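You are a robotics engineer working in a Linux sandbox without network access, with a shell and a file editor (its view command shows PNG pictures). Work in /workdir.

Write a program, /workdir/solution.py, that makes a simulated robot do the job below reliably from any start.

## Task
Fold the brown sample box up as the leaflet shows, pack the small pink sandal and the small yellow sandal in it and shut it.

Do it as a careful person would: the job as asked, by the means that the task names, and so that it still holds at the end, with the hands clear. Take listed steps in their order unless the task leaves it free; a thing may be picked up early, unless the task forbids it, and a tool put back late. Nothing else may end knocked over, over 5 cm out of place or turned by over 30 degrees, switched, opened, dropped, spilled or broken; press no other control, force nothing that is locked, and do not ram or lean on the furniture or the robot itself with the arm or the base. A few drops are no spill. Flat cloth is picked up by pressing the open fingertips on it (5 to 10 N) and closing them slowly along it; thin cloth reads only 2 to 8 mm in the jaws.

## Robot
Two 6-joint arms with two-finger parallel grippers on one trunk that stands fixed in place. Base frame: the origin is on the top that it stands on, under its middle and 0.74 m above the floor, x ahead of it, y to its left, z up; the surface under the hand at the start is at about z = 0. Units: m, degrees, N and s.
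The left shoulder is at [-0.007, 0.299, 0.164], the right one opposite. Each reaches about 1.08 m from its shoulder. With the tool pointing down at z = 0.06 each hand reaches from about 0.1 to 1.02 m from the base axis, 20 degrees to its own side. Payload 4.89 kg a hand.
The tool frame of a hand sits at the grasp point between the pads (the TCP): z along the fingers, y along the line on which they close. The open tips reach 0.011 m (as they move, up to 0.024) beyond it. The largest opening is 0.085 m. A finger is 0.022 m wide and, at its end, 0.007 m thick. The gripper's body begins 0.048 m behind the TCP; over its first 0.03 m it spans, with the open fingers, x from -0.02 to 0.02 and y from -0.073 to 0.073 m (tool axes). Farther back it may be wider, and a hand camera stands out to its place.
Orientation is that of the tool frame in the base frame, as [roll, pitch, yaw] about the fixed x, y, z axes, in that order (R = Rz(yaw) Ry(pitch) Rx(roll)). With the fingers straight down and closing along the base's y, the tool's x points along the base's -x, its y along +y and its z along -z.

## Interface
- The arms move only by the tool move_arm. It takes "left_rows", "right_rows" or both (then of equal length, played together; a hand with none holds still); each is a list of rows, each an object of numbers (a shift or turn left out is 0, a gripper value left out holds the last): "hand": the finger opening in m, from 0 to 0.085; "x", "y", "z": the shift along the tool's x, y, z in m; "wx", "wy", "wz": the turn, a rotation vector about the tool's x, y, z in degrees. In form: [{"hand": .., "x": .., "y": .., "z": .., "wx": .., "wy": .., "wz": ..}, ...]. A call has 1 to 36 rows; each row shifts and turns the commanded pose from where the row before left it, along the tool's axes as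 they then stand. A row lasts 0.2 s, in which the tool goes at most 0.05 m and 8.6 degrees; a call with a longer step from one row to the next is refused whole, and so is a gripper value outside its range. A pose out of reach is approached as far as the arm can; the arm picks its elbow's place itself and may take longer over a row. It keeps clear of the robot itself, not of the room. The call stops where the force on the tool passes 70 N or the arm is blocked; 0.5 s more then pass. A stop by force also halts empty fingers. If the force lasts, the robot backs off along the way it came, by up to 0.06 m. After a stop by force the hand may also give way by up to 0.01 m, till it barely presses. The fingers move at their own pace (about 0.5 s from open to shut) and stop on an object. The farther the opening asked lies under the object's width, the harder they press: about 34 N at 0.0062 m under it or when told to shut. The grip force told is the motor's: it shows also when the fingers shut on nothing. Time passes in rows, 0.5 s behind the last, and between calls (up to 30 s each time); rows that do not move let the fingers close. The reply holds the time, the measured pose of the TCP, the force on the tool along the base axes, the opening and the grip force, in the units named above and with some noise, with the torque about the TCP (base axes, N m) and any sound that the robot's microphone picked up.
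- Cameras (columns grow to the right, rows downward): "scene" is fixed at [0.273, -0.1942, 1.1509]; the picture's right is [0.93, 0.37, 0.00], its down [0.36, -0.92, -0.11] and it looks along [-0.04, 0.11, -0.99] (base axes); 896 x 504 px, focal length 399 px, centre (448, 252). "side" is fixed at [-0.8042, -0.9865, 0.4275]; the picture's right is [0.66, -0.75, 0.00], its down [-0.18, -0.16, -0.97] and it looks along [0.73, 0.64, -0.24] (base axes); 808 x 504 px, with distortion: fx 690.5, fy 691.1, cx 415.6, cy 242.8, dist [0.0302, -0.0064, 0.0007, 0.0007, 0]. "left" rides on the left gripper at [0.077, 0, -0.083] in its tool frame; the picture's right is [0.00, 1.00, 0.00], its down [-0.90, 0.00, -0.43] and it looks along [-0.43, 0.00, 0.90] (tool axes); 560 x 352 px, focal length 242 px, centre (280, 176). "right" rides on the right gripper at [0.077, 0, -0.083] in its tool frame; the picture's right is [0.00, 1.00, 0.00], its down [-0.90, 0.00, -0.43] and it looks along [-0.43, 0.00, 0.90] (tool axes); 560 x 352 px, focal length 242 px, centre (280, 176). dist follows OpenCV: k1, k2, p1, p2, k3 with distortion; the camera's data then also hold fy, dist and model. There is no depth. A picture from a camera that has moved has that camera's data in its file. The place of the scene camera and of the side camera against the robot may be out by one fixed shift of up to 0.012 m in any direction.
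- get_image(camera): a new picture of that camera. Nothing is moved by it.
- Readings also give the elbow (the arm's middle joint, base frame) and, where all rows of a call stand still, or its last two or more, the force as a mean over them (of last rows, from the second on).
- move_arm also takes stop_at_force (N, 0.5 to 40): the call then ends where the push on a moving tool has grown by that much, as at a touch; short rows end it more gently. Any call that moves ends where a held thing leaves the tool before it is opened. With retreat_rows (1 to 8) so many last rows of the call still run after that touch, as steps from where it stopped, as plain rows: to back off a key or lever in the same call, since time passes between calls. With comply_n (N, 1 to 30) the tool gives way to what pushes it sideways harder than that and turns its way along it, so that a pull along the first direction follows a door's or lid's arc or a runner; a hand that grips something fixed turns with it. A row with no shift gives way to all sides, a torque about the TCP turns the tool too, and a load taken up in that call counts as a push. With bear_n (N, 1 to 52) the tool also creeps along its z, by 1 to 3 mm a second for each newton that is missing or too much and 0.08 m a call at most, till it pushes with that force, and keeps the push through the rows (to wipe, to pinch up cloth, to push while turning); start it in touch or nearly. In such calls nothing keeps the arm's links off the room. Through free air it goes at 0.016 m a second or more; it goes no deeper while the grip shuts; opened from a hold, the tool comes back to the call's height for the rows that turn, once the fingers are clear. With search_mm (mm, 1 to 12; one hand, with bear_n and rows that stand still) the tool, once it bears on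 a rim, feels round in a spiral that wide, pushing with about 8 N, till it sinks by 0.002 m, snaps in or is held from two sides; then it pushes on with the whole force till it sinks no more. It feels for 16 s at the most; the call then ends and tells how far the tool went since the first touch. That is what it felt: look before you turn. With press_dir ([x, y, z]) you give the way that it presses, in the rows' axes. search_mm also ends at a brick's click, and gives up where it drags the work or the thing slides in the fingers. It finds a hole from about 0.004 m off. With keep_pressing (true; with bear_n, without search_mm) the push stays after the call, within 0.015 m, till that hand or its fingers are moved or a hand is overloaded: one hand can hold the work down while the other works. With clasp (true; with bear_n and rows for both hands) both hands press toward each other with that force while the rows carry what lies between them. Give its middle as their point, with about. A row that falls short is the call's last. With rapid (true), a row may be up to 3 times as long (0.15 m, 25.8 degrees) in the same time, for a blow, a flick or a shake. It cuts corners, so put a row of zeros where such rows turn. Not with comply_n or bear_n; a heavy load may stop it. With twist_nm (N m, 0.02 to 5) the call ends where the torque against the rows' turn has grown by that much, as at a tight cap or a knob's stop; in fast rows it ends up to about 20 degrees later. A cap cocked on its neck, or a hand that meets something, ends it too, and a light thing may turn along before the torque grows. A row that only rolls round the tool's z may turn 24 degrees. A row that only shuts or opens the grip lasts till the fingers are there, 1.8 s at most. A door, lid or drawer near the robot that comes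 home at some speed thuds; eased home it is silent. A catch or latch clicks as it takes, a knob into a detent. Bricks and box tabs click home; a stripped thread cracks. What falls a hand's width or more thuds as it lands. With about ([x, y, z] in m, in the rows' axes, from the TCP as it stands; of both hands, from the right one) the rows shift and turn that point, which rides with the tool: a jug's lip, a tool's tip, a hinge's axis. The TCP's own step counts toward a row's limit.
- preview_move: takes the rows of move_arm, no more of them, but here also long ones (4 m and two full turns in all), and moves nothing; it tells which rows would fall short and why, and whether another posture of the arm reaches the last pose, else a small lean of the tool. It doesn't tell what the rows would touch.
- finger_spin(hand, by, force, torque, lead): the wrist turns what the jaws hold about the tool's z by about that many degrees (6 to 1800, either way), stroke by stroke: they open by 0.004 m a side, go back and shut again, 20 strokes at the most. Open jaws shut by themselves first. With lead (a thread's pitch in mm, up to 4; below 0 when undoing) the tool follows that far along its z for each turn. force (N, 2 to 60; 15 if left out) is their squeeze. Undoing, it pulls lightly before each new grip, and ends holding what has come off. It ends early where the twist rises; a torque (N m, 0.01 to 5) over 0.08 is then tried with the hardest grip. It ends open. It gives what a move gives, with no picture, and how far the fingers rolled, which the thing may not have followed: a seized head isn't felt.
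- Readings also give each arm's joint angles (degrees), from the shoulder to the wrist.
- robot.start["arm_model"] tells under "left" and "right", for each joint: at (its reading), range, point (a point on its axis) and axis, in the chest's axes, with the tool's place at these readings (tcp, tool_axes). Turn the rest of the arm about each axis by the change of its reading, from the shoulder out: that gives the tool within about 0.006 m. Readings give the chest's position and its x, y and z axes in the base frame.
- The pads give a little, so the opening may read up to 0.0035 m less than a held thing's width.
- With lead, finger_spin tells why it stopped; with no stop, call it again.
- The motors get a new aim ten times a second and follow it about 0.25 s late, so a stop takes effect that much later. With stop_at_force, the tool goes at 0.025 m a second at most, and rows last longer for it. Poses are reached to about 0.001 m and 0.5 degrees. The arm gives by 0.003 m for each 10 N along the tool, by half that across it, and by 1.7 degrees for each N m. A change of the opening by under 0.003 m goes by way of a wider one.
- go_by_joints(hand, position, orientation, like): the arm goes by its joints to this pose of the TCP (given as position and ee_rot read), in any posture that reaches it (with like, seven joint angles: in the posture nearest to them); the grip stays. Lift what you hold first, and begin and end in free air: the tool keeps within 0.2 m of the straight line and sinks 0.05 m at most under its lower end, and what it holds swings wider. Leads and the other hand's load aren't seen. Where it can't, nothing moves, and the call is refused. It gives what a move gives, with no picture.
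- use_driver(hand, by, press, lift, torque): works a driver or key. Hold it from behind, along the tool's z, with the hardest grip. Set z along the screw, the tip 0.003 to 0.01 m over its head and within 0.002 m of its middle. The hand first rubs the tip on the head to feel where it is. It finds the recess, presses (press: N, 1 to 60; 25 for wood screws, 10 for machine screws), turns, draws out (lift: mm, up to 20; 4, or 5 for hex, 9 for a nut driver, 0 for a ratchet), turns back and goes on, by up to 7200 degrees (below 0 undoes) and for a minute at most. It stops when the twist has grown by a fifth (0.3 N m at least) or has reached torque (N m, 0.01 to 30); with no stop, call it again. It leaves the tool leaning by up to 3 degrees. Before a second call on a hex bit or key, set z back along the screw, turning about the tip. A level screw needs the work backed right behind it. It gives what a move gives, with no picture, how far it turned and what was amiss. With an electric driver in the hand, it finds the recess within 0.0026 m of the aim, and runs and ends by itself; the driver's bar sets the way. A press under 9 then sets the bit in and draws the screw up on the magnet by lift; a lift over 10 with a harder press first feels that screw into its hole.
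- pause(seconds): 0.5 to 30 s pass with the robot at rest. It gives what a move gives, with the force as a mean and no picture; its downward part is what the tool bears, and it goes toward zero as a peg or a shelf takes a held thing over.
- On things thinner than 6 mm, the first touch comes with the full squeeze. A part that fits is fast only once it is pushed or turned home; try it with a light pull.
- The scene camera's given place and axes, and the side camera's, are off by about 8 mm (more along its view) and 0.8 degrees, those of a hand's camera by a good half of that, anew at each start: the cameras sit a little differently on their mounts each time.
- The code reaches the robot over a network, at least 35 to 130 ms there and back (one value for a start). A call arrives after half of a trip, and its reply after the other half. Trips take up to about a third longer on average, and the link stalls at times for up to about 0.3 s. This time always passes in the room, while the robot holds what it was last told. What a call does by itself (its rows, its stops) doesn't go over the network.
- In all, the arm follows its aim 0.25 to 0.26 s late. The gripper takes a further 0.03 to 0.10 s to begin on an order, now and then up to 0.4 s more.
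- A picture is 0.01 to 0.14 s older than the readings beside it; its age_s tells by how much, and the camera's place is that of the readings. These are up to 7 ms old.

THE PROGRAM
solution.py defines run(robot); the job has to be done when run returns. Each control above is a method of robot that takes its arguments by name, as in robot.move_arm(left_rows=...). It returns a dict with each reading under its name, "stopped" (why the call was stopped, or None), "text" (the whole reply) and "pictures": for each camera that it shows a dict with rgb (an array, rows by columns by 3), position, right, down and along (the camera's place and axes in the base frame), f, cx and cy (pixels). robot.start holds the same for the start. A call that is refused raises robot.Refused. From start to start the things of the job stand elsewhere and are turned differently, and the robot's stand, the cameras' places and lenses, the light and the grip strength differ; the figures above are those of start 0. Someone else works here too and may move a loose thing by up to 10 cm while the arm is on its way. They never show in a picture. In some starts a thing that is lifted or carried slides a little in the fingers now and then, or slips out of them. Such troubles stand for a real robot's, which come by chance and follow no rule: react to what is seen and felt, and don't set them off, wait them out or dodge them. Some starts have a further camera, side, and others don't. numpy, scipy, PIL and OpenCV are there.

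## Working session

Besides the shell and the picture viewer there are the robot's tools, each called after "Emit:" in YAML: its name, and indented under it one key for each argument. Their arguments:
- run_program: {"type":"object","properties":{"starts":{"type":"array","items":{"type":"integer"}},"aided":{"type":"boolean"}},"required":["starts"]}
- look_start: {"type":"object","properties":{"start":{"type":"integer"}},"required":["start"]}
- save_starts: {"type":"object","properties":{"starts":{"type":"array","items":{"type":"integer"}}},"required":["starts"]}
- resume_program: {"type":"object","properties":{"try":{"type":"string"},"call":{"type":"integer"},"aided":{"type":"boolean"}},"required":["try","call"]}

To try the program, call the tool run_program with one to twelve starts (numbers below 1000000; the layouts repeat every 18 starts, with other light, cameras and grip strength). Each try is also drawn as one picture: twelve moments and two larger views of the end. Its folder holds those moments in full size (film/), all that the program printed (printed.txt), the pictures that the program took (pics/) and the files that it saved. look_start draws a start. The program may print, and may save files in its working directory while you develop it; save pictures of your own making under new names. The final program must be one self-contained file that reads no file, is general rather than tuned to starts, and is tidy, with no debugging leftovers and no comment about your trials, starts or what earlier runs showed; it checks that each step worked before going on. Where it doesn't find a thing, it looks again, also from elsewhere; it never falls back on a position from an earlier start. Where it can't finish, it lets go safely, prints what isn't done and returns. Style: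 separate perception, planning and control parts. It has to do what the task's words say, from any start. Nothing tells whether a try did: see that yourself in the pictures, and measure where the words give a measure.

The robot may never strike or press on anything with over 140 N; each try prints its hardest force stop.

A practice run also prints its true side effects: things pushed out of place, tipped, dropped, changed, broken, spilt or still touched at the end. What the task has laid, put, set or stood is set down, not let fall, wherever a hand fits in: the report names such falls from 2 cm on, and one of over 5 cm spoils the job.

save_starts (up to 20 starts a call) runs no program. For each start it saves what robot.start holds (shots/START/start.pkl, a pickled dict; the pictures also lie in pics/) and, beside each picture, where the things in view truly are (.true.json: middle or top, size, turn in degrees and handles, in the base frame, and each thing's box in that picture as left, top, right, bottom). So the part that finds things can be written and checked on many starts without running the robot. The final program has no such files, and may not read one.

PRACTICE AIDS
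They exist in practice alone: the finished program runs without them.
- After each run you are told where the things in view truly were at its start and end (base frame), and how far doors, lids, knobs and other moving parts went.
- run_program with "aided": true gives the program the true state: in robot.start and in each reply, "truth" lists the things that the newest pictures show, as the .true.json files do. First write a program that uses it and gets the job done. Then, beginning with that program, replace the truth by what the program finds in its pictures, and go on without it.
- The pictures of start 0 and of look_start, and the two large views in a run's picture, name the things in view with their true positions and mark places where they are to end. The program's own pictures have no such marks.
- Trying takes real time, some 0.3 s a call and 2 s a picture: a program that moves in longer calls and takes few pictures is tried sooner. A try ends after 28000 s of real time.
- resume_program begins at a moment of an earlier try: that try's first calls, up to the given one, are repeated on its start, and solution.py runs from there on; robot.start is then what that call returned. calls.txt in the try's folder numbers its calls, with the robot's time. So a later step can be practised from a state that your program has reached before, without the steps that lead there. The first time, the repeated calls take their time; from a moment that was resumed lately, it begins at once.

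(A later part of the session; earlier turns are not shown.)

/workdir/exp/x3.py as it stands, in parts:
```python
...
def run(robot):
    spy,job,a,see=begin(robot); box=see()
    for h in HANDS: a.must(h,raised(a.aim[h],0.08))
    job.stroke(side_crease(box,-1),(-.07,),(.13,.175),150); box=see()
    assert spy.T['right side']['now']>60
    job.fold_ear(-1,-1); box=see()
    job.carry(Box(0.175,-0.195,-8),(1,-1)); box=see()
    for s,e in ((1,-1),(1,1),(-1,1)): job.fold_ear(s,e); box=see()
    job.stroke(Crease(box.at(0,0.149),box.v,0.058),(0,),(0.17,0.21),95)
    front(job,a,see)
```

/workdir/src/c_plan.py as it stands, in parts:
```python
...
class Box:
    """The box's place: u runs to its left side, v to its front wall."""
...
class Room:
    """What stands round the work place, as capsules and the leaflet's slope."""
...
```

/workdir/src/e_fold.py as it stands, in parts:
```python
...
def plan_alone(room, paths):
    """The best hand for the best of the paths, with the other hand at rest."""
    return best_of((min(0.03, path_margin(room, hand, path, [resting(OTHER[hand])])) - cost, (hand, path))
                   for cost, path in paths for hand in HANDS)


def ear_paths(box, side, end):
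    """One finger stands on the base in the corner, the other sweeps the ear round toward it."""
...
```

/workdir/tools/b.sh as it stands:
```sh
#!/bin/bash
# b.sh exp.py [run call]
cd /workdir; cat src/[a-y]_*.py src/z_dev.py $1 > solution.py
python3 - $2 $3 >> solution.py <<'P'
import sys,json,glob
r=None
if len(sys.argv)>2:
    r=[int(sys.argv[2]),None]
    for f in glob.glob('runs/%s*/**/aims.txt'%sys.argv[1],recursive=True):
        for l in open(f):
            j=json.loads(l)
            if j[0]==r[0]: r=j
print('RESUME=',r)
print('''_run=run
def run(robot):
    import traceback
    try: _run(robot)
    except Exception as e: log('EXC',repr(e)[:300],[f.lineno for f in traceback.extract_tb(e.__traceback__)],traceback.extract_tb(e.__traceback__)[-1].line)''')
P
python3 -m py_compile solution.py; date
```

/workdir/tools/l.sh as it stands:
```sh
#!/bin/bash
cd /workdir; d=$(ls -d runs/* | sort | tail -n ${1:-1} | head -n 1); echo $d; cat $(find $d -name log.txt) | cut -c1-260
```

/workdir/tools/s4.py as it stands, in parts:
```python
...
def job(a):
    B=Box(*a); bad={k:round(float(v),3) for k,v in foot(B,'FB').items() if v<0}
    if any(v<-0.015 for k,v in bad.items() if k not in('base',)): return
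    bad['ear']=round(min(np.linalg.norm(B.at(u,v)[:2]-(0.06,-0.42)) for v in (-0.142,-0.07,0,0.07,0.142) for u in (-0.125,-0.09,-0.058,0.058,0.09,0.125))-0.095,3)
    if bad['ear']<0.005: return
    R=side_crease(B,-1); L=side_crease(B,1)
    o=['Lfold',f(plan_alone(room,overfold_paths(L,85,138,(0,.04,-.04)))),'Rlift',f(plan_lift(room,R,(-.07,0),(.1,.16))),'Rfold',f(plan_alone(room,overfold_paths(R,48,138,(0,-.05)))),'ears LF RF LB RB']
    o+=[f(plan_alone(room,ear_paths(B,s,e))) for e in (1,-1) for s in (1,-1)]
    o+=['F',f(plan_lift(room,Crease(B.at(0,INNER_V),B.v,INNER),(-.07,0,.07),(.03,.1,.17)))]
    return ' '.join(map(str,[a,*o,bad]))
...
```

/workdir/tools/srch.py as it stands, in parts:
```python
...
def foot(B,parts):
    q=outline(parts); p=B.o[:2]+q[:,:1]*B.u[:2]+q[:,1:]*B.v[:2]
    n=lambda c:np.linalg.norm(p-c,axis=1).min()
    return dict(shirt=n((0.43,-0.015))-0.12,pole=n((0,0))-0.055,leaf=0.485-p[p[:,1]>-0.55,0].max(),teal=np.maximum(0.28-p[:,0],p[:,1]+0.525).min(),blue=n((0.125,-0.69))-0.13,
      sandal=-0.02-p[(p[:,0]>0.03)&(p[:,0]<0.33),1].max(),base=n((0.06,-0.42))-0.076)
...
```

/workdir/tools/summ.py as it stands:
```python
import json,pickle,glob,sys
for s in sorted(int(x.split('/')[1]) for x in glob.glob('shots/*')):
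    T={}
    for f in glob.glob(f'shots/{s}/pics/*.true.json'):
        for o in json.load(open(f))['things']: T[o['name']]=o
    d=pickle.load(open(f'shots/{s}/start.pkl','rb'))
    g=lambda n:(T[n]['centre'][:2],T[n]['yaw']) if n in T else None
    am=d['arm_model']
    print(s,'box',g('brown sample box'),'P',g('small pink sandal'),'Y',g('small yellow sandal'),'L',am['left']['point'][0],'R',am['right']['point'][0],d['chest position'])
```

```bash
cd /workdir; tools/l.sh
```

```text
runs/034_start4
SEE #31 [ 0.225 -0.135  0.   ] 11.8 t 0 lbe=-6 lfe=-6 ls=77 rfe=1
hold #39 l aim [35. 69. 14.] err [ 0.2 -0.2 13.8] F [-6.4 10.8 40.5] w 0.0 box [0. 0. 2.] 0  lbe=-6 lfe=-6 ls=77 rfe=1
push #42 r aim [-165.   70.   24.] err [0. 0. 0.] F [-5.6 -0.5  4.2] w 0.0 box [-0. -1.  2.] 0  lbe=-6 lfe=-6 ls=77 rfe=1
40 #43 r aim [-144.   70.   57.] err [-4.2 -1.4  0.1] F [-21.8  -3.   10.6] w 0.0 box [ 4. -2.  2.] 0  lbe=-6 lfe=-6 ls=77 rfe=1 rs=36
150 #44 r aim [-75.  70.  48.] err [-0.1 -0.7  2.8] F [-6.7 -1.8 10.5] w 0.0 box [ 4. -3.  2.] 0  lbe=-6 lfe=-6 ls=77 rbe=-13 rfe=-13 rs=142
free #47 r aim [-138.   70.  143.] err [ 0.8 -0.2 -1.5] F [-0.4 -0.   0.7] w 0.0 box [ 4. -2.  2.] 0  lbe=-6 lfe=-6 ls=77 rbe=-2 rfe=-2 rs=71
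SEE #47 [ 0.229 -0.136  0.   ] 11.8 t 102.3 lbe=-6 lfe=-6 ls=77 rbe=-2 rfe=-2 rs=71
above #50 l aim [-107.  -74.   24.] err [-0.5  0.3  0.2] F [-0.  -0.2 -0.6] w 77.3 box [0. 0. 2.] 0  lbe=-6 ls=77 rfe=-2 rs=71
planted #51 l aim [-107.  -74.   15.] err [-0.6 -0.4  3.7] F [-2.   2.8  8.5] w 78.4 box [0. 0. 2.] 0  lbe=-6 ls=77 rbe=2 rfe=-2 rs=72
  NOTE #52 ['stopped in row 3 (left hand): the held thing left the tool; the commanded pose is now the measured one'] [([0.144, -0.2309, 0.0218], [0.5, -1.5, 1.4], [-0.09, 0.03, -0.04])]
sweep #53 l aim [-72. -55.  23.] err [ 0.4 -1.   2.8] F [ 1.2 -1.4  6.1] w 30.7 box [3. 4. 2.] 3  lbe=-6 lfe=-6 ls=77 rbe=117 rfe=-2 rs=72
  NOTE #55 ['stopped in row 3 (left hand): the held thing left the tool; the commanded pose is now the measured one'] [([0.1655, -0.2266, 0.0436], [0.2, 0.0, -0.8], [0.03, -0.01, -0.01])]
free #56 l aim [-80. -76. 113.] err [-0.5  1.6 -1.8] F [ 0.   0.1 -0.2] w 65.3 box [-1. 11.  2.] 2  lbe=-6 ls=77 rbe=60 rfe=-2 rs=65
SEE #56 [ 0.226 -0.125  0.   ] 13.6 t 126.6 lbe=-6 ls=77 rbe=60 rfe=-2 rs=65
at #58 l aim [-117.   -0.   52.] err [-0.5  1.  -1.6] F [-0.1  0.9  0.4] w 70.4 box [0. 0. 2.] 0  lbe=-6 lfe=-6 ls=77 rbe=60 rfe=-2 rs=65
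shut #59 l aim [-101.    0.   52.] err [0.8 0.5 0.3] F [0.8 0.3 4.3] w 3.1 box [ 1. -1.  2.] -1  lbe=-6 lfe=-6 ls=76 rbe=60 rfe=-2 rs=90
there #60 l aim [-102.    0.   52.] err [0.6 0.5 0.1] F [1.5 1.8 5.9] w 3.4 box [1. 0. 2.] 0  lbe=-6 lfe=-6 ls=76 rbe=60 rfe=-2 rs=90
free #61 l aim [-118.    0.  122.] err [-0.6  0.4 -1.6] F [-0.3  0.2 -0.5] w 70.0 box [1. 0. 2.] 0  lbe=-6 lfe=-6 ls=76 rbe=60 rfe=-2 rs=72
SEE #61 [ 0.176 -0.195  0.   ] -7.8 t 137.2 lbe=-6 lfe=-6 ls=76 rbe=60 rfe=-2 rs=72
above #63 l aim [107. -74.  24.] err [-0.3  0.9 -1.9] F [0.2 0.5 0.2] w 77.0 box [0. 0. 2.] 0  lbe=-5 lfe=-6 ls=76 rbe=60 rs=72
planted #64 l aim [107. -74.  15.] err [-0.2  1.2  2.7] F [-2.8  1.2  9.9] w 78.7 box [0. 0. 2.] 0  lbe=-2 lfe=-6 ls=77 rbe=60 rs=71
  NOTE #65 ['stopped in row 3 (left hand): the held thing left the tool; the commanded pose is now the measured one'] [([0.2665, -0.2829, 0.0208], [0.4, -0.5, 2.5], [0.08, 0.07, -0.01])]
  NOTE #66 ['stopped in row 6 (left hand): the held thing left the tool; the commanded pose is now the measured one'] [([0.2527, -0.284, 0.0223], [0.4, 0.1, 2.3], [0.07, 0.01, 0.02])]
sweep #67 l aim [ 72. -55.  23.] err [ 0.4 -0.8  2.9] F [-0.4 -2.   5.5] w 30.5 box [-1.  3.  2.] -1  lbe=117 lfe=-6 ls=74 rbe=59 rfe=-2 rs=71
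  NOTE #69 ['stopped in row 3 (left hand): the held thing left the tool; the commanded pose is now the measured one'] [([0.2452, -0.2806, 0.0427], [-0.1, -0.6, -0.4], [-0.01, 0.02, -0.02])]
free #70 l aim [ 80. -76. 113.] err [-0.5  0.7 -1.3] F [ 0.2 -0.1 -0.8] w 65.3 box [6. 9. 2.] 1  lbe=59 lfe=-6 ls=70 rbe=59 rs=71
SEE #70 [ 0.183 -0.187  0.   ] -6.7 t 153.1 lbe=59 lfe=-6 ls=70 rbe=59 rs=71
EXC Failed('no room to fold an ear') [810, 803, 701, 679, 608] raise Failed(f"no room to {what}")
```

```bash
cd /workdir; cat tools/s7.py; echo ------; cat tools/s6.py; python3 tools/summ.py | cut -c1-200
```

```text
exec(''.join(open('/workdir/src/'+f).read() for f in ('a_base.py','b_kin.py','c_plan.py','d_ctrl.py','e_fold.py')))
src=open('/workdir/tools/srch.py').read(); exec(src[src.index('def outline'):src.index('def lifters')].replace('B.o[','B.origin['))
import time
room=Room()
def job(a):
    B=Box(*a); t=time.time(); bad={k:round(float(v),3) for k,v in foot(B,'FB').items() if v<0}
    f=lambda b:'%s%3d l%2d h%s'%(b[1][0][0],b[0]*1000,math.degrees(math.acos(min(1,-b[1][1][0][1][2,2]))),(B.local(b[1][2][0]+0.024*b[1][2][1][:,2])[:2]*100).round().astype(int).tolist()) if b[0]>-0.005 else '    -    '
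    return a,[f(plan_ear(room,B,s,e)) for e in (1,-1) for s in (1,-1)],bad,round(time.time()-t)
if __name__=='__main__':
  from multiprocessing import Pool
  with Pool(2) as p:
    for r in p.map(job,[(0.18,-0.19,-5),(0.225,-0.135,12),(0.2,-0.15,10),(0.19,-0.12,5),(0.19,-0.09,5),(0.2,-0.11,20),(0.2,-0.13,-5),(0.19,-0.1,-10),(0.21,-0.17,20),(0.2,-0.16,30)],1): print(*r)
------
exec(''.join(open('/workdir/src/'+f).read() for f in ('a_base.py','b_kin.py','c_plan.py','d_ctrl.py','e_fold.py')))
src=open('/workdir/tools/srch.py').read(); exec(src[src.index('def outline'):src.index('def lifters')].replace('B.o[','B.origin['))
room=Room(); f=lambda b:'%s%3d a%3d l%2d'%(b[1][0][0],b[0]*1000,b[1][1]*1000,b[1][3]) if b[0]>-0.005 else '      -      '
def job(a):
    B=Box(*a); ft=foot(B,'B'); ft['base']-=0.02; bad={k:round(float(v),3) for k,v in ft.items() if v<0}
    if any(v<-0.005 for k,v in bad.items() if k not in('sandal',)): return
    if min(B.at(u,v)[0] for u in (-.1,.1) for v in (-.087,.087))<-0.08: return
    o=[f(plan_stroke(room,Crease(B.at(s*WING_U,-0.25),s*B.u,WING),(-.035,.035),(.13,.17),178)) for s in (1,-1)]
    o+=[f(plan_stroke(room,Crease(B.at(0,FLAP_V),-B.v,FLAP),(-.06,0,.06),(.14,.2,.3),178))]
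    return ' '.join(map(str,[a,*o,bad]))
if __name__=='__main__':
  from multiprocessing import Pool
  with Pool(2) as p:
    for r in p.map(job,[(x,y,az) for az in range(-180,180,15) for x in np.arange(0.03,0.4,0.04).round(2).tolist() for y in np.arange(-0.42,0.06,0.04).round(2).tolist()],1):
        if r: print(r)
0 box ([0.153, -0.208], -178.0) P ([0.058, 0.243], 25.0) Y ([0.193, 0.066], -149.0) L [0.06, 0.42, 0.0] R [0.06, -0.42, 0.0] [-0.0002, 0.0001, 0.164]
1 box ([0.108, -0.205], 173.0) P ([0.107, 0.219], 37.0) Y ([0.143, 0.078], -32.0) L [0.06, 0.42, 0.0] R [0.06, -0.42, 0.0] [-0.0002, -0.0, 0.1641]
2 box ([0.231, -0.219], -142.0) P ([0.132, 0.197], 99.0) Y ([0.154, 0.043], -4.0) L [0.06, 0.42, 0.0] R [0.06, -0.42, 0.0] [-0.0, -0.0002, 0.164]
3 box ([0.137, -0.218], 159.0) P ([0.102, 0.17], -8.0) Y ([0.138, 0.055], -23.0) L [0.06, 0.42, 0.0] R [0.06, -0.42, 0.0] [0.0002, -0.0, 0.164]
4 box ([0.184, -0.26], 173.0) P ([0.038, 0.195], 5.0) Y ([0.106, 0.099], -174.0) L [0.06, 0.42, 0.0] R [0.06, -0.42, 0.0] [-0.0001, 0.0001, 0.1639]
5 box ([0.233, -0.234], 167.0) P ([0.068, 0.202], -75.0) Y ([0.203, 0.069], -21.0) L [0.06, 0.42, 0.0] R [0.06, -0.42, 0.0] [0.0, -0.0001, 0.1642]
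6 box ([0.142, -0.188], -92.0) P ([0.073, 0.209], -63.0) Y ([0.262, 0.076], -1.0) L [0.06, 0.42, 0.0] R [0.06, -0.42, 0.0] [-0.0002, -0.0001, 0.1642]
7 box ([0.176, -0.203], -170.0) P ([0.091, 0.222], -2.0) Y ([0.113, 0.09], -78.0) L [0.06, 0.42, 0.0] R [0.06, -0.42, 0.0] [-0.0001, 0.0001, 0.1639]
8 box ([0.115, -0.206], -178.0) P ([0.103, 0.128], -9.0) Y ([0.133, 0.05], 0.0) L [0.06, 0.42, 0.0] R [0.06, -0.42, 0.0] [-0.0001, -0.0, 0.164]
9 box ([0.098, -0.214], -147.0) P ([0.143, 0.131], 178.0) Y ([0.21, 0.025], -12.0) L [0.06, 0.42, 0.0] R [0.06, -0.42, 0.0] [-0.0001, 0.0, 0.1639]
10 box ([0.09, -0.188], -179.0) P ([0.02, 0.171], -126.0) Y ([0.133, 0.05], 0.0) L [0.06, 0.42, 0.0] R [0.06, -0.42, 0.0] [-0.0, 0.0, 0.164]
11 box ([0.179, -0.223], -166.0) P ([0.042, 0.202], -178.0) Y ([0.196, 0.082], 2.0) L [0.06, 0.42, 0.0] R [0.06, -0.42, 0.0] [-0.0001, -0.0001, 0.164]
12 box ([0.148, -0.155], -176.0) P ([0.216, 0.194], 172.0) Y ([0.211, 0.113], 2.0) L [0.06, 0.42, 0.0] R [0.06, -0.42, 0.0] [0.0001, -0.0002, 0.164]
13 box ([0.231, -0.195], -179.0) P ([0.104, 0.17], -73.0) Y ([0.133, 0.05], 0.0) L [0.06, 0.42, 0.0] R [0.06, -0.42, 0.0] [-0.0001, 0.0002, 0.1639]
14 box ([0.117, -0.242], -162.0) P ([0.053, 0.178], 76.0) Y ([0.184, 0.043], -8.0) L [0.06, 0.42, 0.0] R [0.06, -0.42, 0.0] [-0.0001, 0.0, 0.1641]
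15 box ([0.144, -0.241], -178.0) P ([0.056, 0.183], -45.0) Y ([0.132, 0.032], 17.0) L [0.06, 0.42, 0.0] R [0.06, -0.42, 0.0] [-0.0, 0.0001, 0.164]
16 box ([0.077, -0.189], 169.0) P ([0.054, 0.188], -176.0) Y ([0.171, 0.072], -11.0) L [0.06, 0.42, 0.0] R [0.06, -0.42, 0.0] [-0.0003, -0.0001, 0.164]
17 box ([0.21, -0.27], 178.0) P ([0.059, 0.162], 145.0) Y ([0.156, 0.005], 15.0) L [0.06, 0.42, 0.0] R [0.06, -0.42, 0.0] [-0.0001, 0.0001, 0.1641]
```

View /workdir/runs/034_start4/film.png

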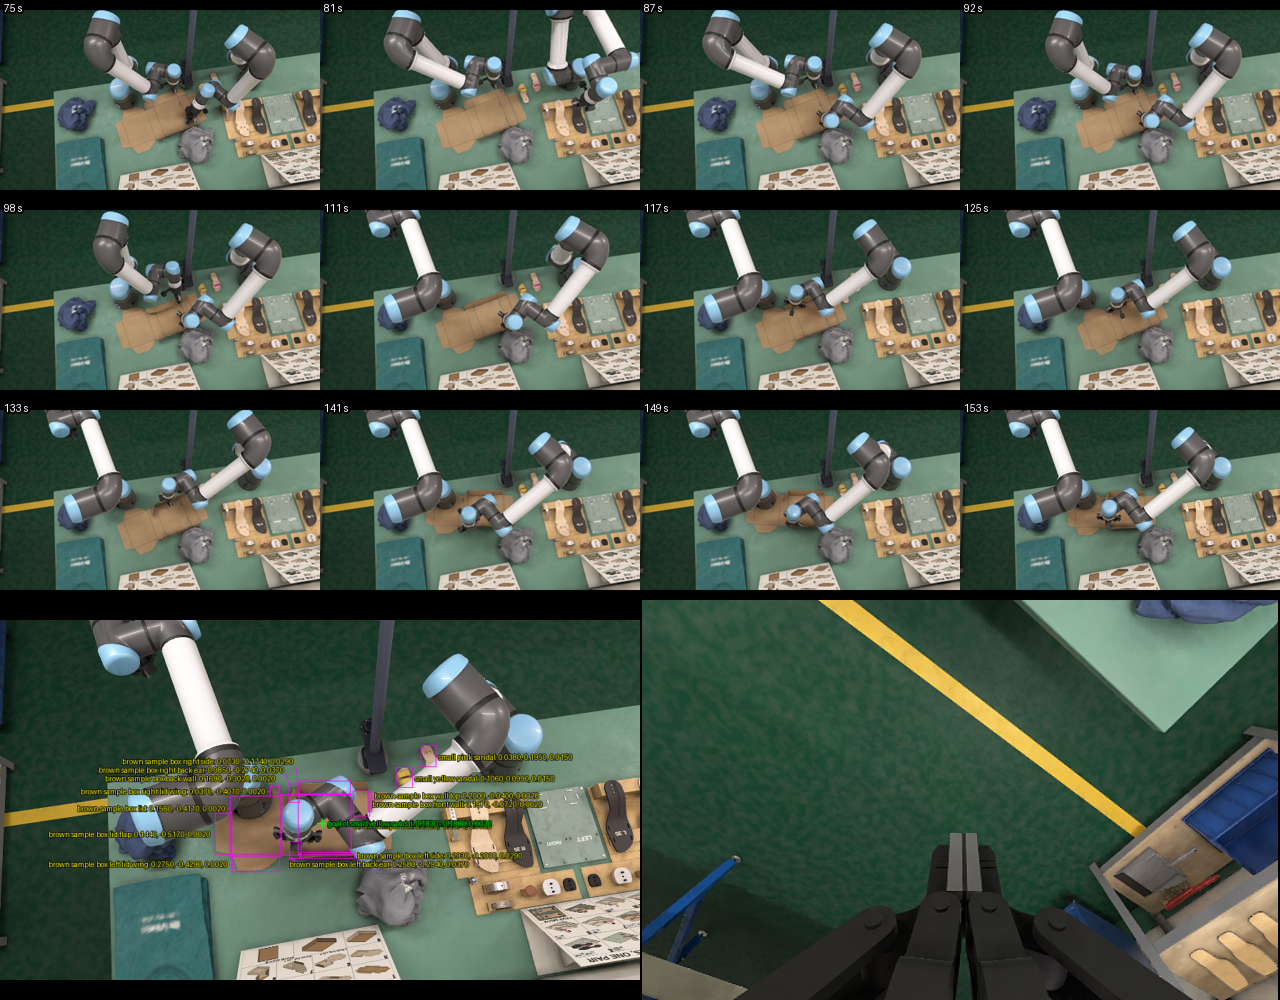

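```bash
cd /workdir; sed -n '/def outline/,/def lifters/p' tools/srch.py; cat > tools/s8.py <<'E'
exec(''.join(open('/workdir/src/'+f).read() for f in ('a_base.py','b_kin.py','c_plan.py','d_ctrl.py','e_fold.py')))
src=open('/workdir/tools/srch.py').read(); exec(src[src.index('def outline'):src.index('def lifters')].replace('B.o[','B.origin['))
room=Room()
def job(a):
    B=Box(*a); bad={k:round(float(v),3) for k,v in foot(B,'FB').items() if v<0 and k!='sandal'}
    f=lambda b:'%s%3d'%(b[1][0][0],b[0]*1000) if b[0]>-0.02 else '  - '
    return ' '.join(map(str,[a,*[f(plan_alone(room,ear_paths(B,s,e))) for e in (1,-1) for s in (1,-1)],bad]))
if __name__=='__main__':
  from multiprocessing import Pool
  print('LF RF LB RB')
  with Pool(2) as p:
    for r in p.map(job,[(x,y,az) for az in (-25,-15,-5,5) for x in (0.16,0.18,0.2,0.22) for y in (-0.19,-0.22,-0.25)],1): print(r)
E
time python3 tools/s8.py
```

```text
def outline(parts):
    pts=[]
    def rect(u0,u1,v0,v1):
        for t in np.linspace(0,1,7): pts.extend([(u0+(u1-u0)*t,v0),(u0+(u1-u0)*t,v1),(u0,v0+(v1-v0)*t),(u1,v0+(v1-v0)*t)])
    rect(-.1,.1,-.087,.087)
    if 'L' in parts: rect(.1,.16,-.135,.135)
    if 'R' in parts: rect(-.16,-.1,-.135,.135)
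    if 'F' in parts: rect(-.1,.1,.087,.207)
    if 'B' in parts: rect(-.096,.096,-.356,-.087); rect(-.142,.142,-.3,-.18)
    return np.array(pts)
def foot(B,parts):
    q=outline(parts); p=B.o[:2]+q[:,:1]*B.u[:2]+q[:,1:]*B.v[:2]
    n=lambda c:np.linalg.norm(p-c,axis=1).min()
    return dict(shirt=n((0.43,-0.015))-0.12,pole=n((0,0))-0.055,leaf=0.485-p[p[:,1]>-0.55,0].max(),teal=np.maximum(0.28-p[:,0],p[:,1]+0.525).min(),blue=n((0.125,-0.69))-0.13,
      sandal=-0.02-p[(p[:,0]>0.03)&(p[:,0]<0.33),1].max(),base=n((0.06,-0.42))-0.076)
def lifters(h,B,c,out,L,ss,leans=(0,15,-15,30,-30),yaws=(90,-90)):
LF RF LB RB
(0.16, -0.19, -25) l 30 r  0 l  1 l 26 {'shirt': -0.023, 'base': -0.026}
(0.16, -0.22, -25) l 30 l 16 l-12 l -3 {'shirt': -0.01, 'blue': -0.019, 'base': -0.032}
(0.16, -0.25, -25) l 30 l 30 l-10   -  {'blue': -0.048, 'base': -0.051}
(0.18, -0.19, -25) r 19 r 17 l 15 l 25 {'shirt': -0.042, 'base': -0.034}
(0.18, -0.22, -25) l 30 l 30 l -2 l -4 {'shirt': -0.027, 'blue': -0.023, 'base': -0.019}
(0.18, -0.25, -25) l 30 l 30 l-14   -  {'shirt': -0.005, 'blue': -0.053, 'base': -0.049}
(0.2, -0.19, -25) r  7 r 30 l 30 l 26 {'shirt': -0.06, 'base': -0.039}
(0.2, -0.22, -25) l 30 l 30 l 14 l -3 {'shirt': -0.041, 'blue': -0.023, 'base': -0.019}
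(0.2, -0.25, -25) l 30 l 30 l  2   -  {'shirt': -0.016, 'blue': -0.052, 'base': -0.042}
(0.22, -0.19, -25) l -3 l 30 l 30 l 30 {'shirt': -0.076, 'base': -0.052}
(0.22, -0.22, -25) l 20 l 30 l 30 l  1 {'shirt': -0.052, 'blue': -0.019, 'base': -0.036}
(0.22, -0.25, -25) l 30 l 30 l 20   -  {'shirt': -0.025, 'blue': -0.047, 'base': -0.053}
(0.16, -0.19, -15) r 17 l -8 l 17 l  5 {'shirt': -0.0, 'base': -0.023}
(0.16, -0.22, -15) l 30 l 19 l 13   -  {'blue': -0.023, 'base': -0.037}
(0.16, -0.25, -15) l 30 l 30 l 10   -  {'blue': -0.05, 'base': -0.065}
(0.18, -0.19, -15) r  4 l  2 l 30 l  6 {'shirt': -0.02, 'base': -0.034}
(0.18, -0.22, -15) r 26 l 26 l 16   -  {'shirt': -0.015, 'blue': -0.018, 'base': -0.044}
(0.18, -0.25, -15) l 30 l 30 l 12   -  {'shirt': -0.003, 'blue': -0.047, 'base': -0.049}
(0.2, -0.19, -15) l -7 r 17 l 30 l  8 {'shirt': -0.04, 'base': -0.054}
(0.2, -0.22, -15) l 16 l 30 l 30   -  {'shirt': -0.034, 'blue': -0.012, 'base': -0.061}
(0.2, -0.25, -15) l 30 l 30 l 16   -  {'shirt': -0.02, 'blue': -0.041, 'base': -0.055}
(0.22, -0.19, -15) r-16 l 30 l 30 l 12 {'shirt': -0.06, 'base': -0.073}
(0.22, -0.22, -15) r  7 l 30 l 30 l-15 {'shirt': -0.053, 'teal': -0.002, 'blue': -0.007, 'base': -0.061}
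(0.22, -0.25, -15) l 30 l 30 l 30   -  {'shirt': -0.035, 'teal': -0.01, 'blue': -0.036, 'base': -0.054}
(0.16, -0.19, -5) r 15 r  5 l 30 l-12 {'base': -0.053}
(0.16, -0.22, -5) l 30 l 25 l 30   -  {'blue': -0.015, 'base': -0.057}
(0.16, -0.25, -5) l 30 l 30 l 30   -  {'blue': -0.045, 'base': -0.066}
(0.18, -0.19, -5) l  0 r 11 l 30 l-11 {'base': -0.058}
(0.18, -0.22, -5) l 16 l 30 l 30   -  {'teal': -0.006, 'blue': -0.012, 'base': -0.063}
(0.18, -0.25, -5) l 30 l 30 l 30   -  {'teal': -0.016, 'blue': -0.042, 'base': -0.067}
(0.2, -0.19, -5) l-15 r 17 l 30 l -7 {'shirt': -0.006, 'base': -0.053}
(0.2, -0.22, -5) r  3 l 30 l 30   -  {'shirt': -0.007, 'teal': -0.006, 'blue': -0.011, 'base': -0.054}
(0.2, -0.25, -5) r 26 l 30 l 30   -  {'shirt': -0.002, 'teal': -0.035, 'blue': -0.041, 'base': -0.059}
(0.22, -0.19, -5)   -  l 28 l 30 l -1 {'shirt': -0.026, 'teal': -0.005, 'base': -0.072}
(0.22, -0.22, -5) r -7 l 30 l 30   -  {'shirt': -0.027, 'teal': -0.009, 'blue': -0.009, 'base': -0.069}
(0.22, -0.25, -5) r 16 l 30 l 30   -  {'shirt': -0.02, 'teal': -0.036, 'blue': -0.039, 'base': -0.072}
(0.16, -0.19, 5) l 25 l 12 l 30   -  {'pole': -0.012, 'teal': -0.007, 'base': -0.054}
(0.16, -0.22, 5) l 30 l 29 l 30   -  {'pole': -0.007, 'teal': -0.007, 'blue': -0.02, 'base': -0.051}
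(0.16, -0.25, 5) l 30 l 30 l 30   -  {'teal': -0.011, 'blue': -0.05, 'base': -0.052}
(0.18, -0.19, 5) r  7 l 26 l 30   -  {'teal': -0.011, 'base': -0.073}
(0.18, -0.22, 5) l 18 l 30 l 30   -  {'teal': -0.027, 'blue': -0.023, 'base': -0.066}
(0.18, -0.25, 5) l 30 l 30 l 30   -  {'teal': -0.027, 'blue': -0.052, 'base': -0.054}
(0.2, -0.19, 5) l -9 l 30 l 30   -  {'teal': -0.014, 'base': -0.058}
(0.2, -0.22, 5) r  3 l 30 l 30   -  {'teal': -0.041, 'blue': -0.023, 'base': -0.06}
(0.2, -0.25, 5) r 20 l 30 l 30   -  {'teal': -0.047, 'blue': -0.052, 'base': -0.05}
(0.22, -0.19, 5)   -  l 30 l 30   -  {'teal': -0.014, 'base': -0.038}
(0.22, -0.22, 5) l-11 l 30 l 30   -  {'teal': -0.041, 'blue': -0.019, 'base': -0.041}
(0.22, -0.25, 5) r  8 l 30 l 30   -  {'teal': -0.067, 'blue': -0.047, 'base': -0.035}
real	0m2.467s
user	0m3.738s
sys	0m0.407s
```

```bash
cd /workdir; sed -i 's/Box(0.175,-0.195,-8)/Box(0.163,-0.205,-6)/; s/((1,-1),(1,1),(-1,1))/((1,1),(1,-1),(-1,1))/' exp/x3.py; tools/b.sh exp/x3.py 021 31
```

```text
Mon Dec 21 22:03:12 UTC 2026
```

Emit:
resume_program:
  try: "021_start4"
  call: 31
  aided: true

```text
start 4: the program ran to its end; ended at 257 s after 89 calls; force stops 1, the hardest at 70 N; side effects: sample box is still touched; sample box front is still touched; sample box roll is still touched; sample box inner is still touched; sample box right back ear is still touched; sample box left side is still touched; picture: runs/035_start4/film.png
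truly, at the start (base frame, m): brown sample box middle [0.184, -0.26, 0.002], turned 173.0 degrees; small pink sandal middle [0.038, 0.195, 0.015], turned 5.0 degrees; brown sample box inside top [0.184, -0.262, 0.003], turned 173.0 degrees; small yellow sandal middle [0.106, 0.099, 0.015], turned -174.0 degrees; grey t-shirt middle [0.43, -0.019, 0.047]; folded teal t-shirt middle [0.467, -0.724, 0.029], turned -89.0 degrees; folded teal t-shirt middle [0.484, -0.719, 0.009], turned -91.0 degrees; brown sample box left front ear middle [0.327, -0.165, 0.002], turned to -0.0 degrees (shut 90.0, open 0.0); box leaflet middle [0.626, -0.286, 0.133], turned -88.0 degrees; jewel stud middle [0.438, 0.234, 0.022], turned 0.0 degrees; brown sample box left lid wing middle [0.274, -0.503, 0.002], turned to 0.0 degrees (shut 90.0, open 0.0); brown sample box inner wall middle [0.206, -0.082, 0.002], turned to -0.0 degrees (shut 90.0, open 0.0); brown sample box wall top middle [0.202, -0.113, 0.002], turned to -0.0 degrees (shut 90.0, open 0.0); brown sample box left side middle [0.314, -0.276, 0.002], turned to 0.0 degrees (shut 90.0, open 0.0); bent shank middle [0.257, 0.212, 0.035], turned 0.0 degrees; brown sample box left back ear middle [0.3, -0.388, 0.002], turned to 0.0 degrees (shut 90.0, open 0.0)
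truly, at the end (base frame, m): brown sample box middle [0.161, -0.241, 0.002], turned 166.0 degrees; small pink sandal middle [0.038, 0.195, 0.015], turned 5.0 degrees; brown sample box inside top [0.16, -0.243, 0.003], turned 166.0 degrees; small yellow sandal middle [0.106, 0.099, 0.015], turned -174.0 degrees; brown sample box wall top middle [0.189, -0.132, 0.057], turned to -1.7 degrees (shut 90.0, open 0.0); brown sample box inner wall middle [0.19, -0.126, 0.088], turned to 17.2 degrees (shut 90.0, open 0.0); brown sample box front wall middle [0.185, -0.145, 0.028], turned to 64.7 degrees (shut 90.0, open 0.0); brown sample box left side middle [0.28, -0.272, 0.022], turned to 43.4 degrees (shut 90.0, open 0.0); brown sample box left back ear middle [0.238, -0.363, 0.04], turned to 58.2 degrees (shut 90.0, open 0.0); brown sample box right front ear middle [0.093, -0.13, 0.041], turned to 74.0 degrees (shut 90.0, open 0.0); brown sample box back wall middle [0.132, -0.354, 0.002], turned to 0.0 degrees (shut 90.0, open 0.0); brown sample box left front ear middle [0.284, -0.177, 0.042], turned to 69.9 degrees (shut 90.0, open 0.0); brown sample box right side middle [0.047, -0.212, 0.026], turned to 56.8 degrees (shut 90.0, open 0.0); brown sample box right back ear middle [0.045, -0.31, 0.041], turned to 66.7 degrees (shut 90.0, open 0.0); brown sample box lid middle [0.104, -0.461, 0.002], turned to -0.0 degrees (shut 90.0, open 0.0); brown sample box left lid wing middle [0.219, -0.494, 0.002], turned to 0.4 degrees (shut 90.0, open 0.0)
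truly, parts that move: brown sample box left front ear turns from 90 (shut) to 0 (open) degrees: -0 at the start, -5.8 to 109.5 on the way, 69.9 at the end; brown sample box left lid wing turns from 90 (shut) to 0 (open) degrees: 0 at the start, 0 to 0.4 on the way, 0.4 at the end; brown sample box inner wall turns from 90 (shut) to 0 (open) degrees: -0 at the start, -0 to 89.1 on the way, 17.2 at the end; brown sample box wall top turns from 90 (shut) to 0 (open) degrees: -0 at the start, -7 to 12.1 on the way, -1.7 at the end; brown sample box left side turns from 90 (shut) to 0 (open) degrees: 0 at the start, 0 to 87.3 on the way, 43.4 at the end; brown sample box left back ear turns from 90 (shut) to 0 (open) degrees: 0 at the start, -5.9 to 115.8 on the way, 58.2 at the end; brown sample box right front ear turns from 90 (shut) to 0 (open) degrees: 0.8 at the start, -12.6 to 99.4 on the way, 74 at the end; brown sample box front wall turns from 90 (shut) to 0 (open) degrees: 0 at the start, -0.1 to 64.7 on the way, 64.7 at the end
```

```bash
cd /workdir; tools/l.sh | grep -v 'held thing'
```

```text
runs/035_start4
SEE #31 [ 0.225 -0.135  0.   ] 11.8 t 0 lbe=-6 lfe=-6 ls=77 rfe=1
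hold #39 l aim [35. 69. 14.] err [ 0.1 -0.8 13.6] F [-6.9 12.2 40.7] w 0.0 box [0. 0. 2.] 0  lbe=-6 lfe=-6 ls=77 rfe=1
push #42 r aim [-165.   70.   24.] err [0. 0. 0.] F [-4.7 -1.   4.3] w 0.0 box [-0. -1.  2.] 0  lbe=-6 lfe=-6 ls=77 rfe=1
40 #43 r aim [-144.   70.   57.] err [-4.3 -1.2  0.2] F [-19.6  -3.5   8.4] w 0.0 box [ 4. -2.  2.] 0  lbe=-6 lfe=-6 ls=77 rfe=1 rs=36
150 #44 r aim [-75.  70.  48.] err [-0.2 -0.4  2.9] F [-7.2 -0.   9.9] w 0.0 box [ 4. -2.  2.] 0  lbe=-6 lfe=-6 ls=77 rbe=-12 rfe=-12 rs=142
free #47 r aim [-138.   70.  143.] err [ 0.5 -0.4 -0.7] F [-0.1 -0.3 -0.6] w 0.0 box [ 4. -2.  2.] 0  lbe=-6 lfe=-6 ls=77 rbe=-1 rfe=-1 rs=71
SEE #47 [ 0.229 -0.136  0.   ] 11.8 t 102.1 lbe=-6 lfe=-6 ls=77 rbe=-1 rfe=-1 rs=71
above #50 l aim [-107.  -74.   24.] err [-0.9 -0.1  0. ] F [-0.5 -0.9 -0.2] w 77.2 box [0. 0. 2.] 0  lbe=-6 ls=77 rbe=-1 rfe=-1 rs=71
planted #51 l aim [-107.  -74.   15.] err [-0.7  0.   3.5] F [-2.1  2.8  8.4] w 78.5 box [0. 0. 2.] 0  lbe=-6 ls=77 rbe=2 rfe=-1 rs=72
sweep #53 l aim [-72. -55.  23.] err [ 0.4 -1.7  3.4] F [ 1.1 -2.1  4.1] w 34.5 box [3. 3. 2.] 2  lbe=-6 lfe=-6 ls=77 rbe=114 rfe=-1 rs=71
free #56 l aim [-80. -76. 113.] err [-0.4  0.9 -1.9] F [-1.4 -0.1  0.1] w 65.3 box [-0.  9.  2.] 1  lbe=-6 ls=77 rbe=59 rfe=-1 rs=64
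SEE #56 [ 0.227 -0.127  0.   ] 12.8 t 126.1 lbe=-6 ls=77 rbe=59 rfe=-1 rs=64
at #58 l aim [-117.   -0.   52.] err [-1.2  0.5 -1.4] F [-0.7  0.6  0.4] w 70.0 box [0. 0. 2.] 0  lbe=-6 lfe=-6 ls=77 rbe=59 rfe=-1 rs=64
shut #59 l aim [-102.   -0.   52.] err [0.2 0.1 0.2] F [ 0.7 -0.1  2.7] w 2.8 box [0. 0. 2.] 0  lbe=-6 lfe=-6 ls=76 rbe=59 rfe=-1 rs=90
there #60 l aim [-102.    0.   52.] err [ 0.8 -0.2  0.3] F [ 2.4 -0.1  6.9] w 3.2 box [1. 0. 2.] 0  lbe=-6 lfe=-6 ls=76 rbe=59 rfe=-1 rs=90
free #61 l aim [-118.    0.  122.] err [ 0.  -0.5 -1. ] F [ 0.4  0.  -0.1] w 70.0 box [1. 0. 2.] 0  lbe=-6 lfe=-6 ls=76 rbe=59 rfe=-1 rs=71
SEE #61 [ 0.164 -0.205  0.   ] -5.8 t 136.8 lbe=-6 lfe=-6 ls=76 rbe=59 rfe=-1 rs=71
above #64 r aim [107.  74.  24.] err [-1.3  1.3 -0.3] F [-0.7 -0.3  0.3] w 77.8 box [0. 0. 2.] 0  lbe=-6 lfe=-6 ls=76 rbe=59 rfe=-1 rs=71
planted #65 r aim [107.  74.  15.] err [-1.6  0.4  2.5] F [-1.4 -2.2 11.3] w 78.6 box [0. 0. 2.] 0  lbe=-6 lfe=-2 ls=78 rbe=59 rfe=-1 rs=71
sweep #69 r aim [72. 55. 23.] err [0.4 0.9 2.3] F [-0.1  3.8 10. ] w 33.1 box [ -1. -10.   2.] 3  lbe=-6 lfe=110 ls=71 rbe=59 rfe=-1 rs=71
free #72 r aim [ 80.  76. 113.] err [-0.6  0.2  1.4] F [ 0.3  0.3 -0.5] w 65.5 box [  3. -15.   2.] 2  lbe=-6 lfe=56 ls=68 rbe=59 rfe=-1 rs=71
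SEE #72 [ 0.165 -0.22   0.   ] -4.5 t 160.3 lbe=-6 lfe=56 ls=68 rbe=59 rfe=-1 rs=71
above #75 l aim [107. -74.  24.] err [ 0.5  0.3 -2.3] F [ 0.1 -1.   1.6] w 77.4 box [-4. -0.  2.] 0  lbe=-3 lfe=56 ls=69 rbe=59 rs=71
planted #76 l aim [107. -74.  15.] err [ 1.4 -0.3  3.2] F [ 2.3  3.  11.9] w 78.8 box [-4.  1.  2.] 0  lbe=-2 lfe=56 ls=69 rbe=59 rs=71
sweep #78 l aim [ 72. -55.  23.] err [-0.1 -0.3  2.7] F [-0.3 -2.7  5.1] w 30.4 box [-2.  6.  2.] -2  lbe=116 lfe=56 ls=72 rbe=59 rfe=-1 rs=71
free #81 l aim [ 80. -76. 113.] err [-0.9  0.3 -2.5] F [-0.5 -0.5  0.7] w 65.6 box [ 2. 12.  2.] -1  lbe=59 lfe=55 ls=68 rbe=59 rs=71
SEE #81 [ 0.168 -0.208  0.   ] -5.8 t 182.8 lbe=59 lfe=55 ls=68 rbe=59 rs=71
above #83 l aim [-107.   74.   24.] err [ 1.1  1.8 -0.6] F [ 0.1 -0.2  1.3] w 77.3 box [1. 0. 2.] 0  lbe=59 lfe=55 ls=68 rbe=59 rfe=1 rs=71
planted #84 l aim [-107.   74.   15.] err [ 1.4 -0.4  2.6] F [ 0.1 -0.7 10.8] w 78.8 box [ 1. -1.  2.] 0  fw=1 lbe=59 lfe=55 ls=68 rbe=59 rfe=3 rs=76
sweep #85 l aim [-72.  55.  23.] err [0.  0.8 2.6] F [-1.9  4.  14.5] w 32.3 box [ -6. -30.   2.] -10  lbe=58 lfe=55 ls=68 rbe=59 rfe=99 rs=73
free #88 l aim [-80.  76. 113.] err [ 0.   0.9 -0.3] F [-0.   0.1 -0.2] w 65.1 box [ -7. -29.   2.] -9  lbe=58 lfe=55 ls=68 rbe=60 rfe=49 rs=70
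SEE #88 [ 0.158 -0.236  0.   ] -15.1 t 199.8 lbe=58 lfe=55 ls=68 rbe=60 rfe=49 rs=70
hold #94 r aim [ 13. -17.  15.] err [ 3.5 -0.5 11.2] F [-5.4 -5.1 46.7] w 0.4 box [0. 0. 1.] 0  lbe=58 lfe=55 ls=68 rbe=60 rfe=49 rs=69
push #97 l aim [ -0. 213.  24.] err [0. 0. 0.] F [-2.3  9.2  3.5] w 0.0 box [-0.  1.  1.] 0  lbe=58 lfe=55 ls=68 rbe=59 rfe=49 rs=69
40 #98 l aim [ -0. 192.  57.] err [0.  4.7 4.2] F [-0.7 23.1 16. ] w 0.0 box [0. 0. 1.] 0  iw=30 lbe=58 lfe=55 ls=68 rbe=60 rfe=49 rs=69 wt=11
95 #99 l aim [ -0. 151.  77.] err [-0.7 -1.6 -0.1] F [1.  2.4 1.8] w 0.0 box [0. 0. 1.] 0  fw=1 iw=89 lbe=58 lfe=55 ls=68 rbe=60 rfe=49 rs=69 wt=10
free #102 l aim [  0. 216. 125.] err [ 0.  -1.8 -0.8] F [ 0.7  0.1 -0.5] w 0.0 box [2. 1. 2.] 0  iw=43 lbe=58 lfe=55 ls=68 rbe=59 rfe=49 rs=69 wt=1
SEE #102 [ 0.16  -0.235  0.   ] -15.3 t 226.3 iw=43 lbe=58 lfe=55 ls=68 rbe=59 rfe=49 rs=69 wt=1
-1 0.034395111197960036 0.02125842201200409
hold #107 r aim [ 53. -26.  14.] err [ 4.  -0.8  9.5] F [-2.9 -1.4 35.6] w 0.4 box [1. 0. 1.] 0  iw=43 lbe=58 lfe=55 ls=43 rbe=59 rfe=49 rs=69 wt=1
roll #108 l aim [ -0. 183.  26.] err [-0.1 -1.8  0.3] F [0.  1.9 0.5] w 0.0 box [1. 0. 1.] 0  fw=4 iw=54 lbe=58 lfe=55 ls=42 rbe=59 rfe=49 rs=69 wt=4
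roll #109 l aim [  0. 143.  58.] err [-0.4  5.   6.7] F [-4.  26.7 22.3] w 0.0 box [ 1. -2.  1.] 0  fw=40 iw=83 lbe=58 lfe=64 ls=40 rbe=60 rfe=65 rs=62 wt=12
roll #110 l aim [ -0. 142.  65.] err [-0.7  1.2  5.6] F [-1.4 12.2 15. ] w 0.0 box [ 1. -2.  1.] 0  fw=46 iw=75 lbe=58 lfe=64 ls=42 rbe=61 rfe=64 rs=62 wt=11
roll #111 l aim [  0. 207.  87.] err [-1.  -1.7 -0.5] F [ 0.6  1.1 -0.1] w 0.0 box [ 1. -2.  1.] 0  fw=32 iw=44 lbe=58 lfe=56 ls=43 rbe=61 rfe=50 rs=62 wt=1
pinch #112 l aim [  0. 197.  69.] err [-0.4 -2.1  0. ] F [0.6 0.3 0.7] w 82.6 box [ 1. -2.  1.] 0  fw=32 iw=44 lbe=58 lfe=56 ls=43 rbe=60 rfe=50 rs=62 wt=1
None
pinch #113 l aim [  0. 161.  64.] err [-0.6 -2.3 -0.6] F [0.3 0.8 0.2] w 82.6 box [ 1. -2.  1.] 0  fw=32 iw=44 lbe=58 lfe=56 ls=43 rbe=60 rfe=50 rs=62 wt=1
None
pinch #114 l aim [  0. 129.  66.] err [-0.7 -2.3 -0.2] F [-0.7 -0.1  1.6] w 82.6 box [ 1. -2.  1.] 0  fw=32 iw=44 lbe=58 lfe=56 ls=43 rbe=60 rfe=50 rs=62 wt=1
None
pinch #115 l aim [  0. 116.  59.] err [-1.  -1.8 -0.2] F [-0.2  0.7  1.4] w 76.0 box [ 1. -2.  1.] 0  fw=30 iw=48 lbe=58 lfe=56 ls=43 rbe=60 rfe=49 rs=62 wt=2
None
pinch #116 l aim [ -0. 110.  57.] err [-0.5  3.9  4.4] F [-1.4 20.3 13.1] w 65.5 box [ 1. -2.  1.] 0  fw=36 iw=41 lbe=58 lfe=56 ls=43 rbe=61 rfe=53 rs=60
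None
pinch #117 l aim [ -0. 106.  55.] err [-0.6  6.8  8.3] F [-6.6 25.3 20.3] w 55.1 box [ 2. -3.  1.] 0  fw=42 iw=36 lbe=58 lfe=56 ls=43 rbe=62 rfe=58 rs=59 wt=-2
None
pinch #118 l aim [  0. 102.  52.] err [-0.7  8.4 15.2] F [-7.7 34.2 39.8] w 40.1 box [ 2. -4.  1.] 0  fw=52 iw=25 lbe=58 lfe=59 ls=43 rbe=64 rfe=65 rs=58 wt=-5
None
pinch #119 l aim [ 0. 99. 49.] err [-0.4  5.3 20.3] F [-8.5 30.8 51.1] w 28.0 box [ 2. -4.  1.] 0  fw=63 iw=18 lbe=58 lfe=68 ls=43 rbe=64 rfe=73 rs=57 wt=-7
None
  NOTE #120 ['stopped in row 2 (left hand): the force on the tool passed its limit at 70 N (the readings are from after the stop); the commanded pose is now the measured one'] [([0.1871, -0.1341, 0.0696], [0.0, 3.3, -0.8], [0.08, -0.01, 0.05])]
pinch #120 l aim [ -0. 104.  70.] err [0. 0. 0.] F [-0.9  3.2 -0.8] w 17.5 box [ 3. -6.  2.] 1  fw=65 iw=17 lbe=58 lfe=70 ls=43 rbe=67 rfe=74 rs=57 wt=-2
None
```

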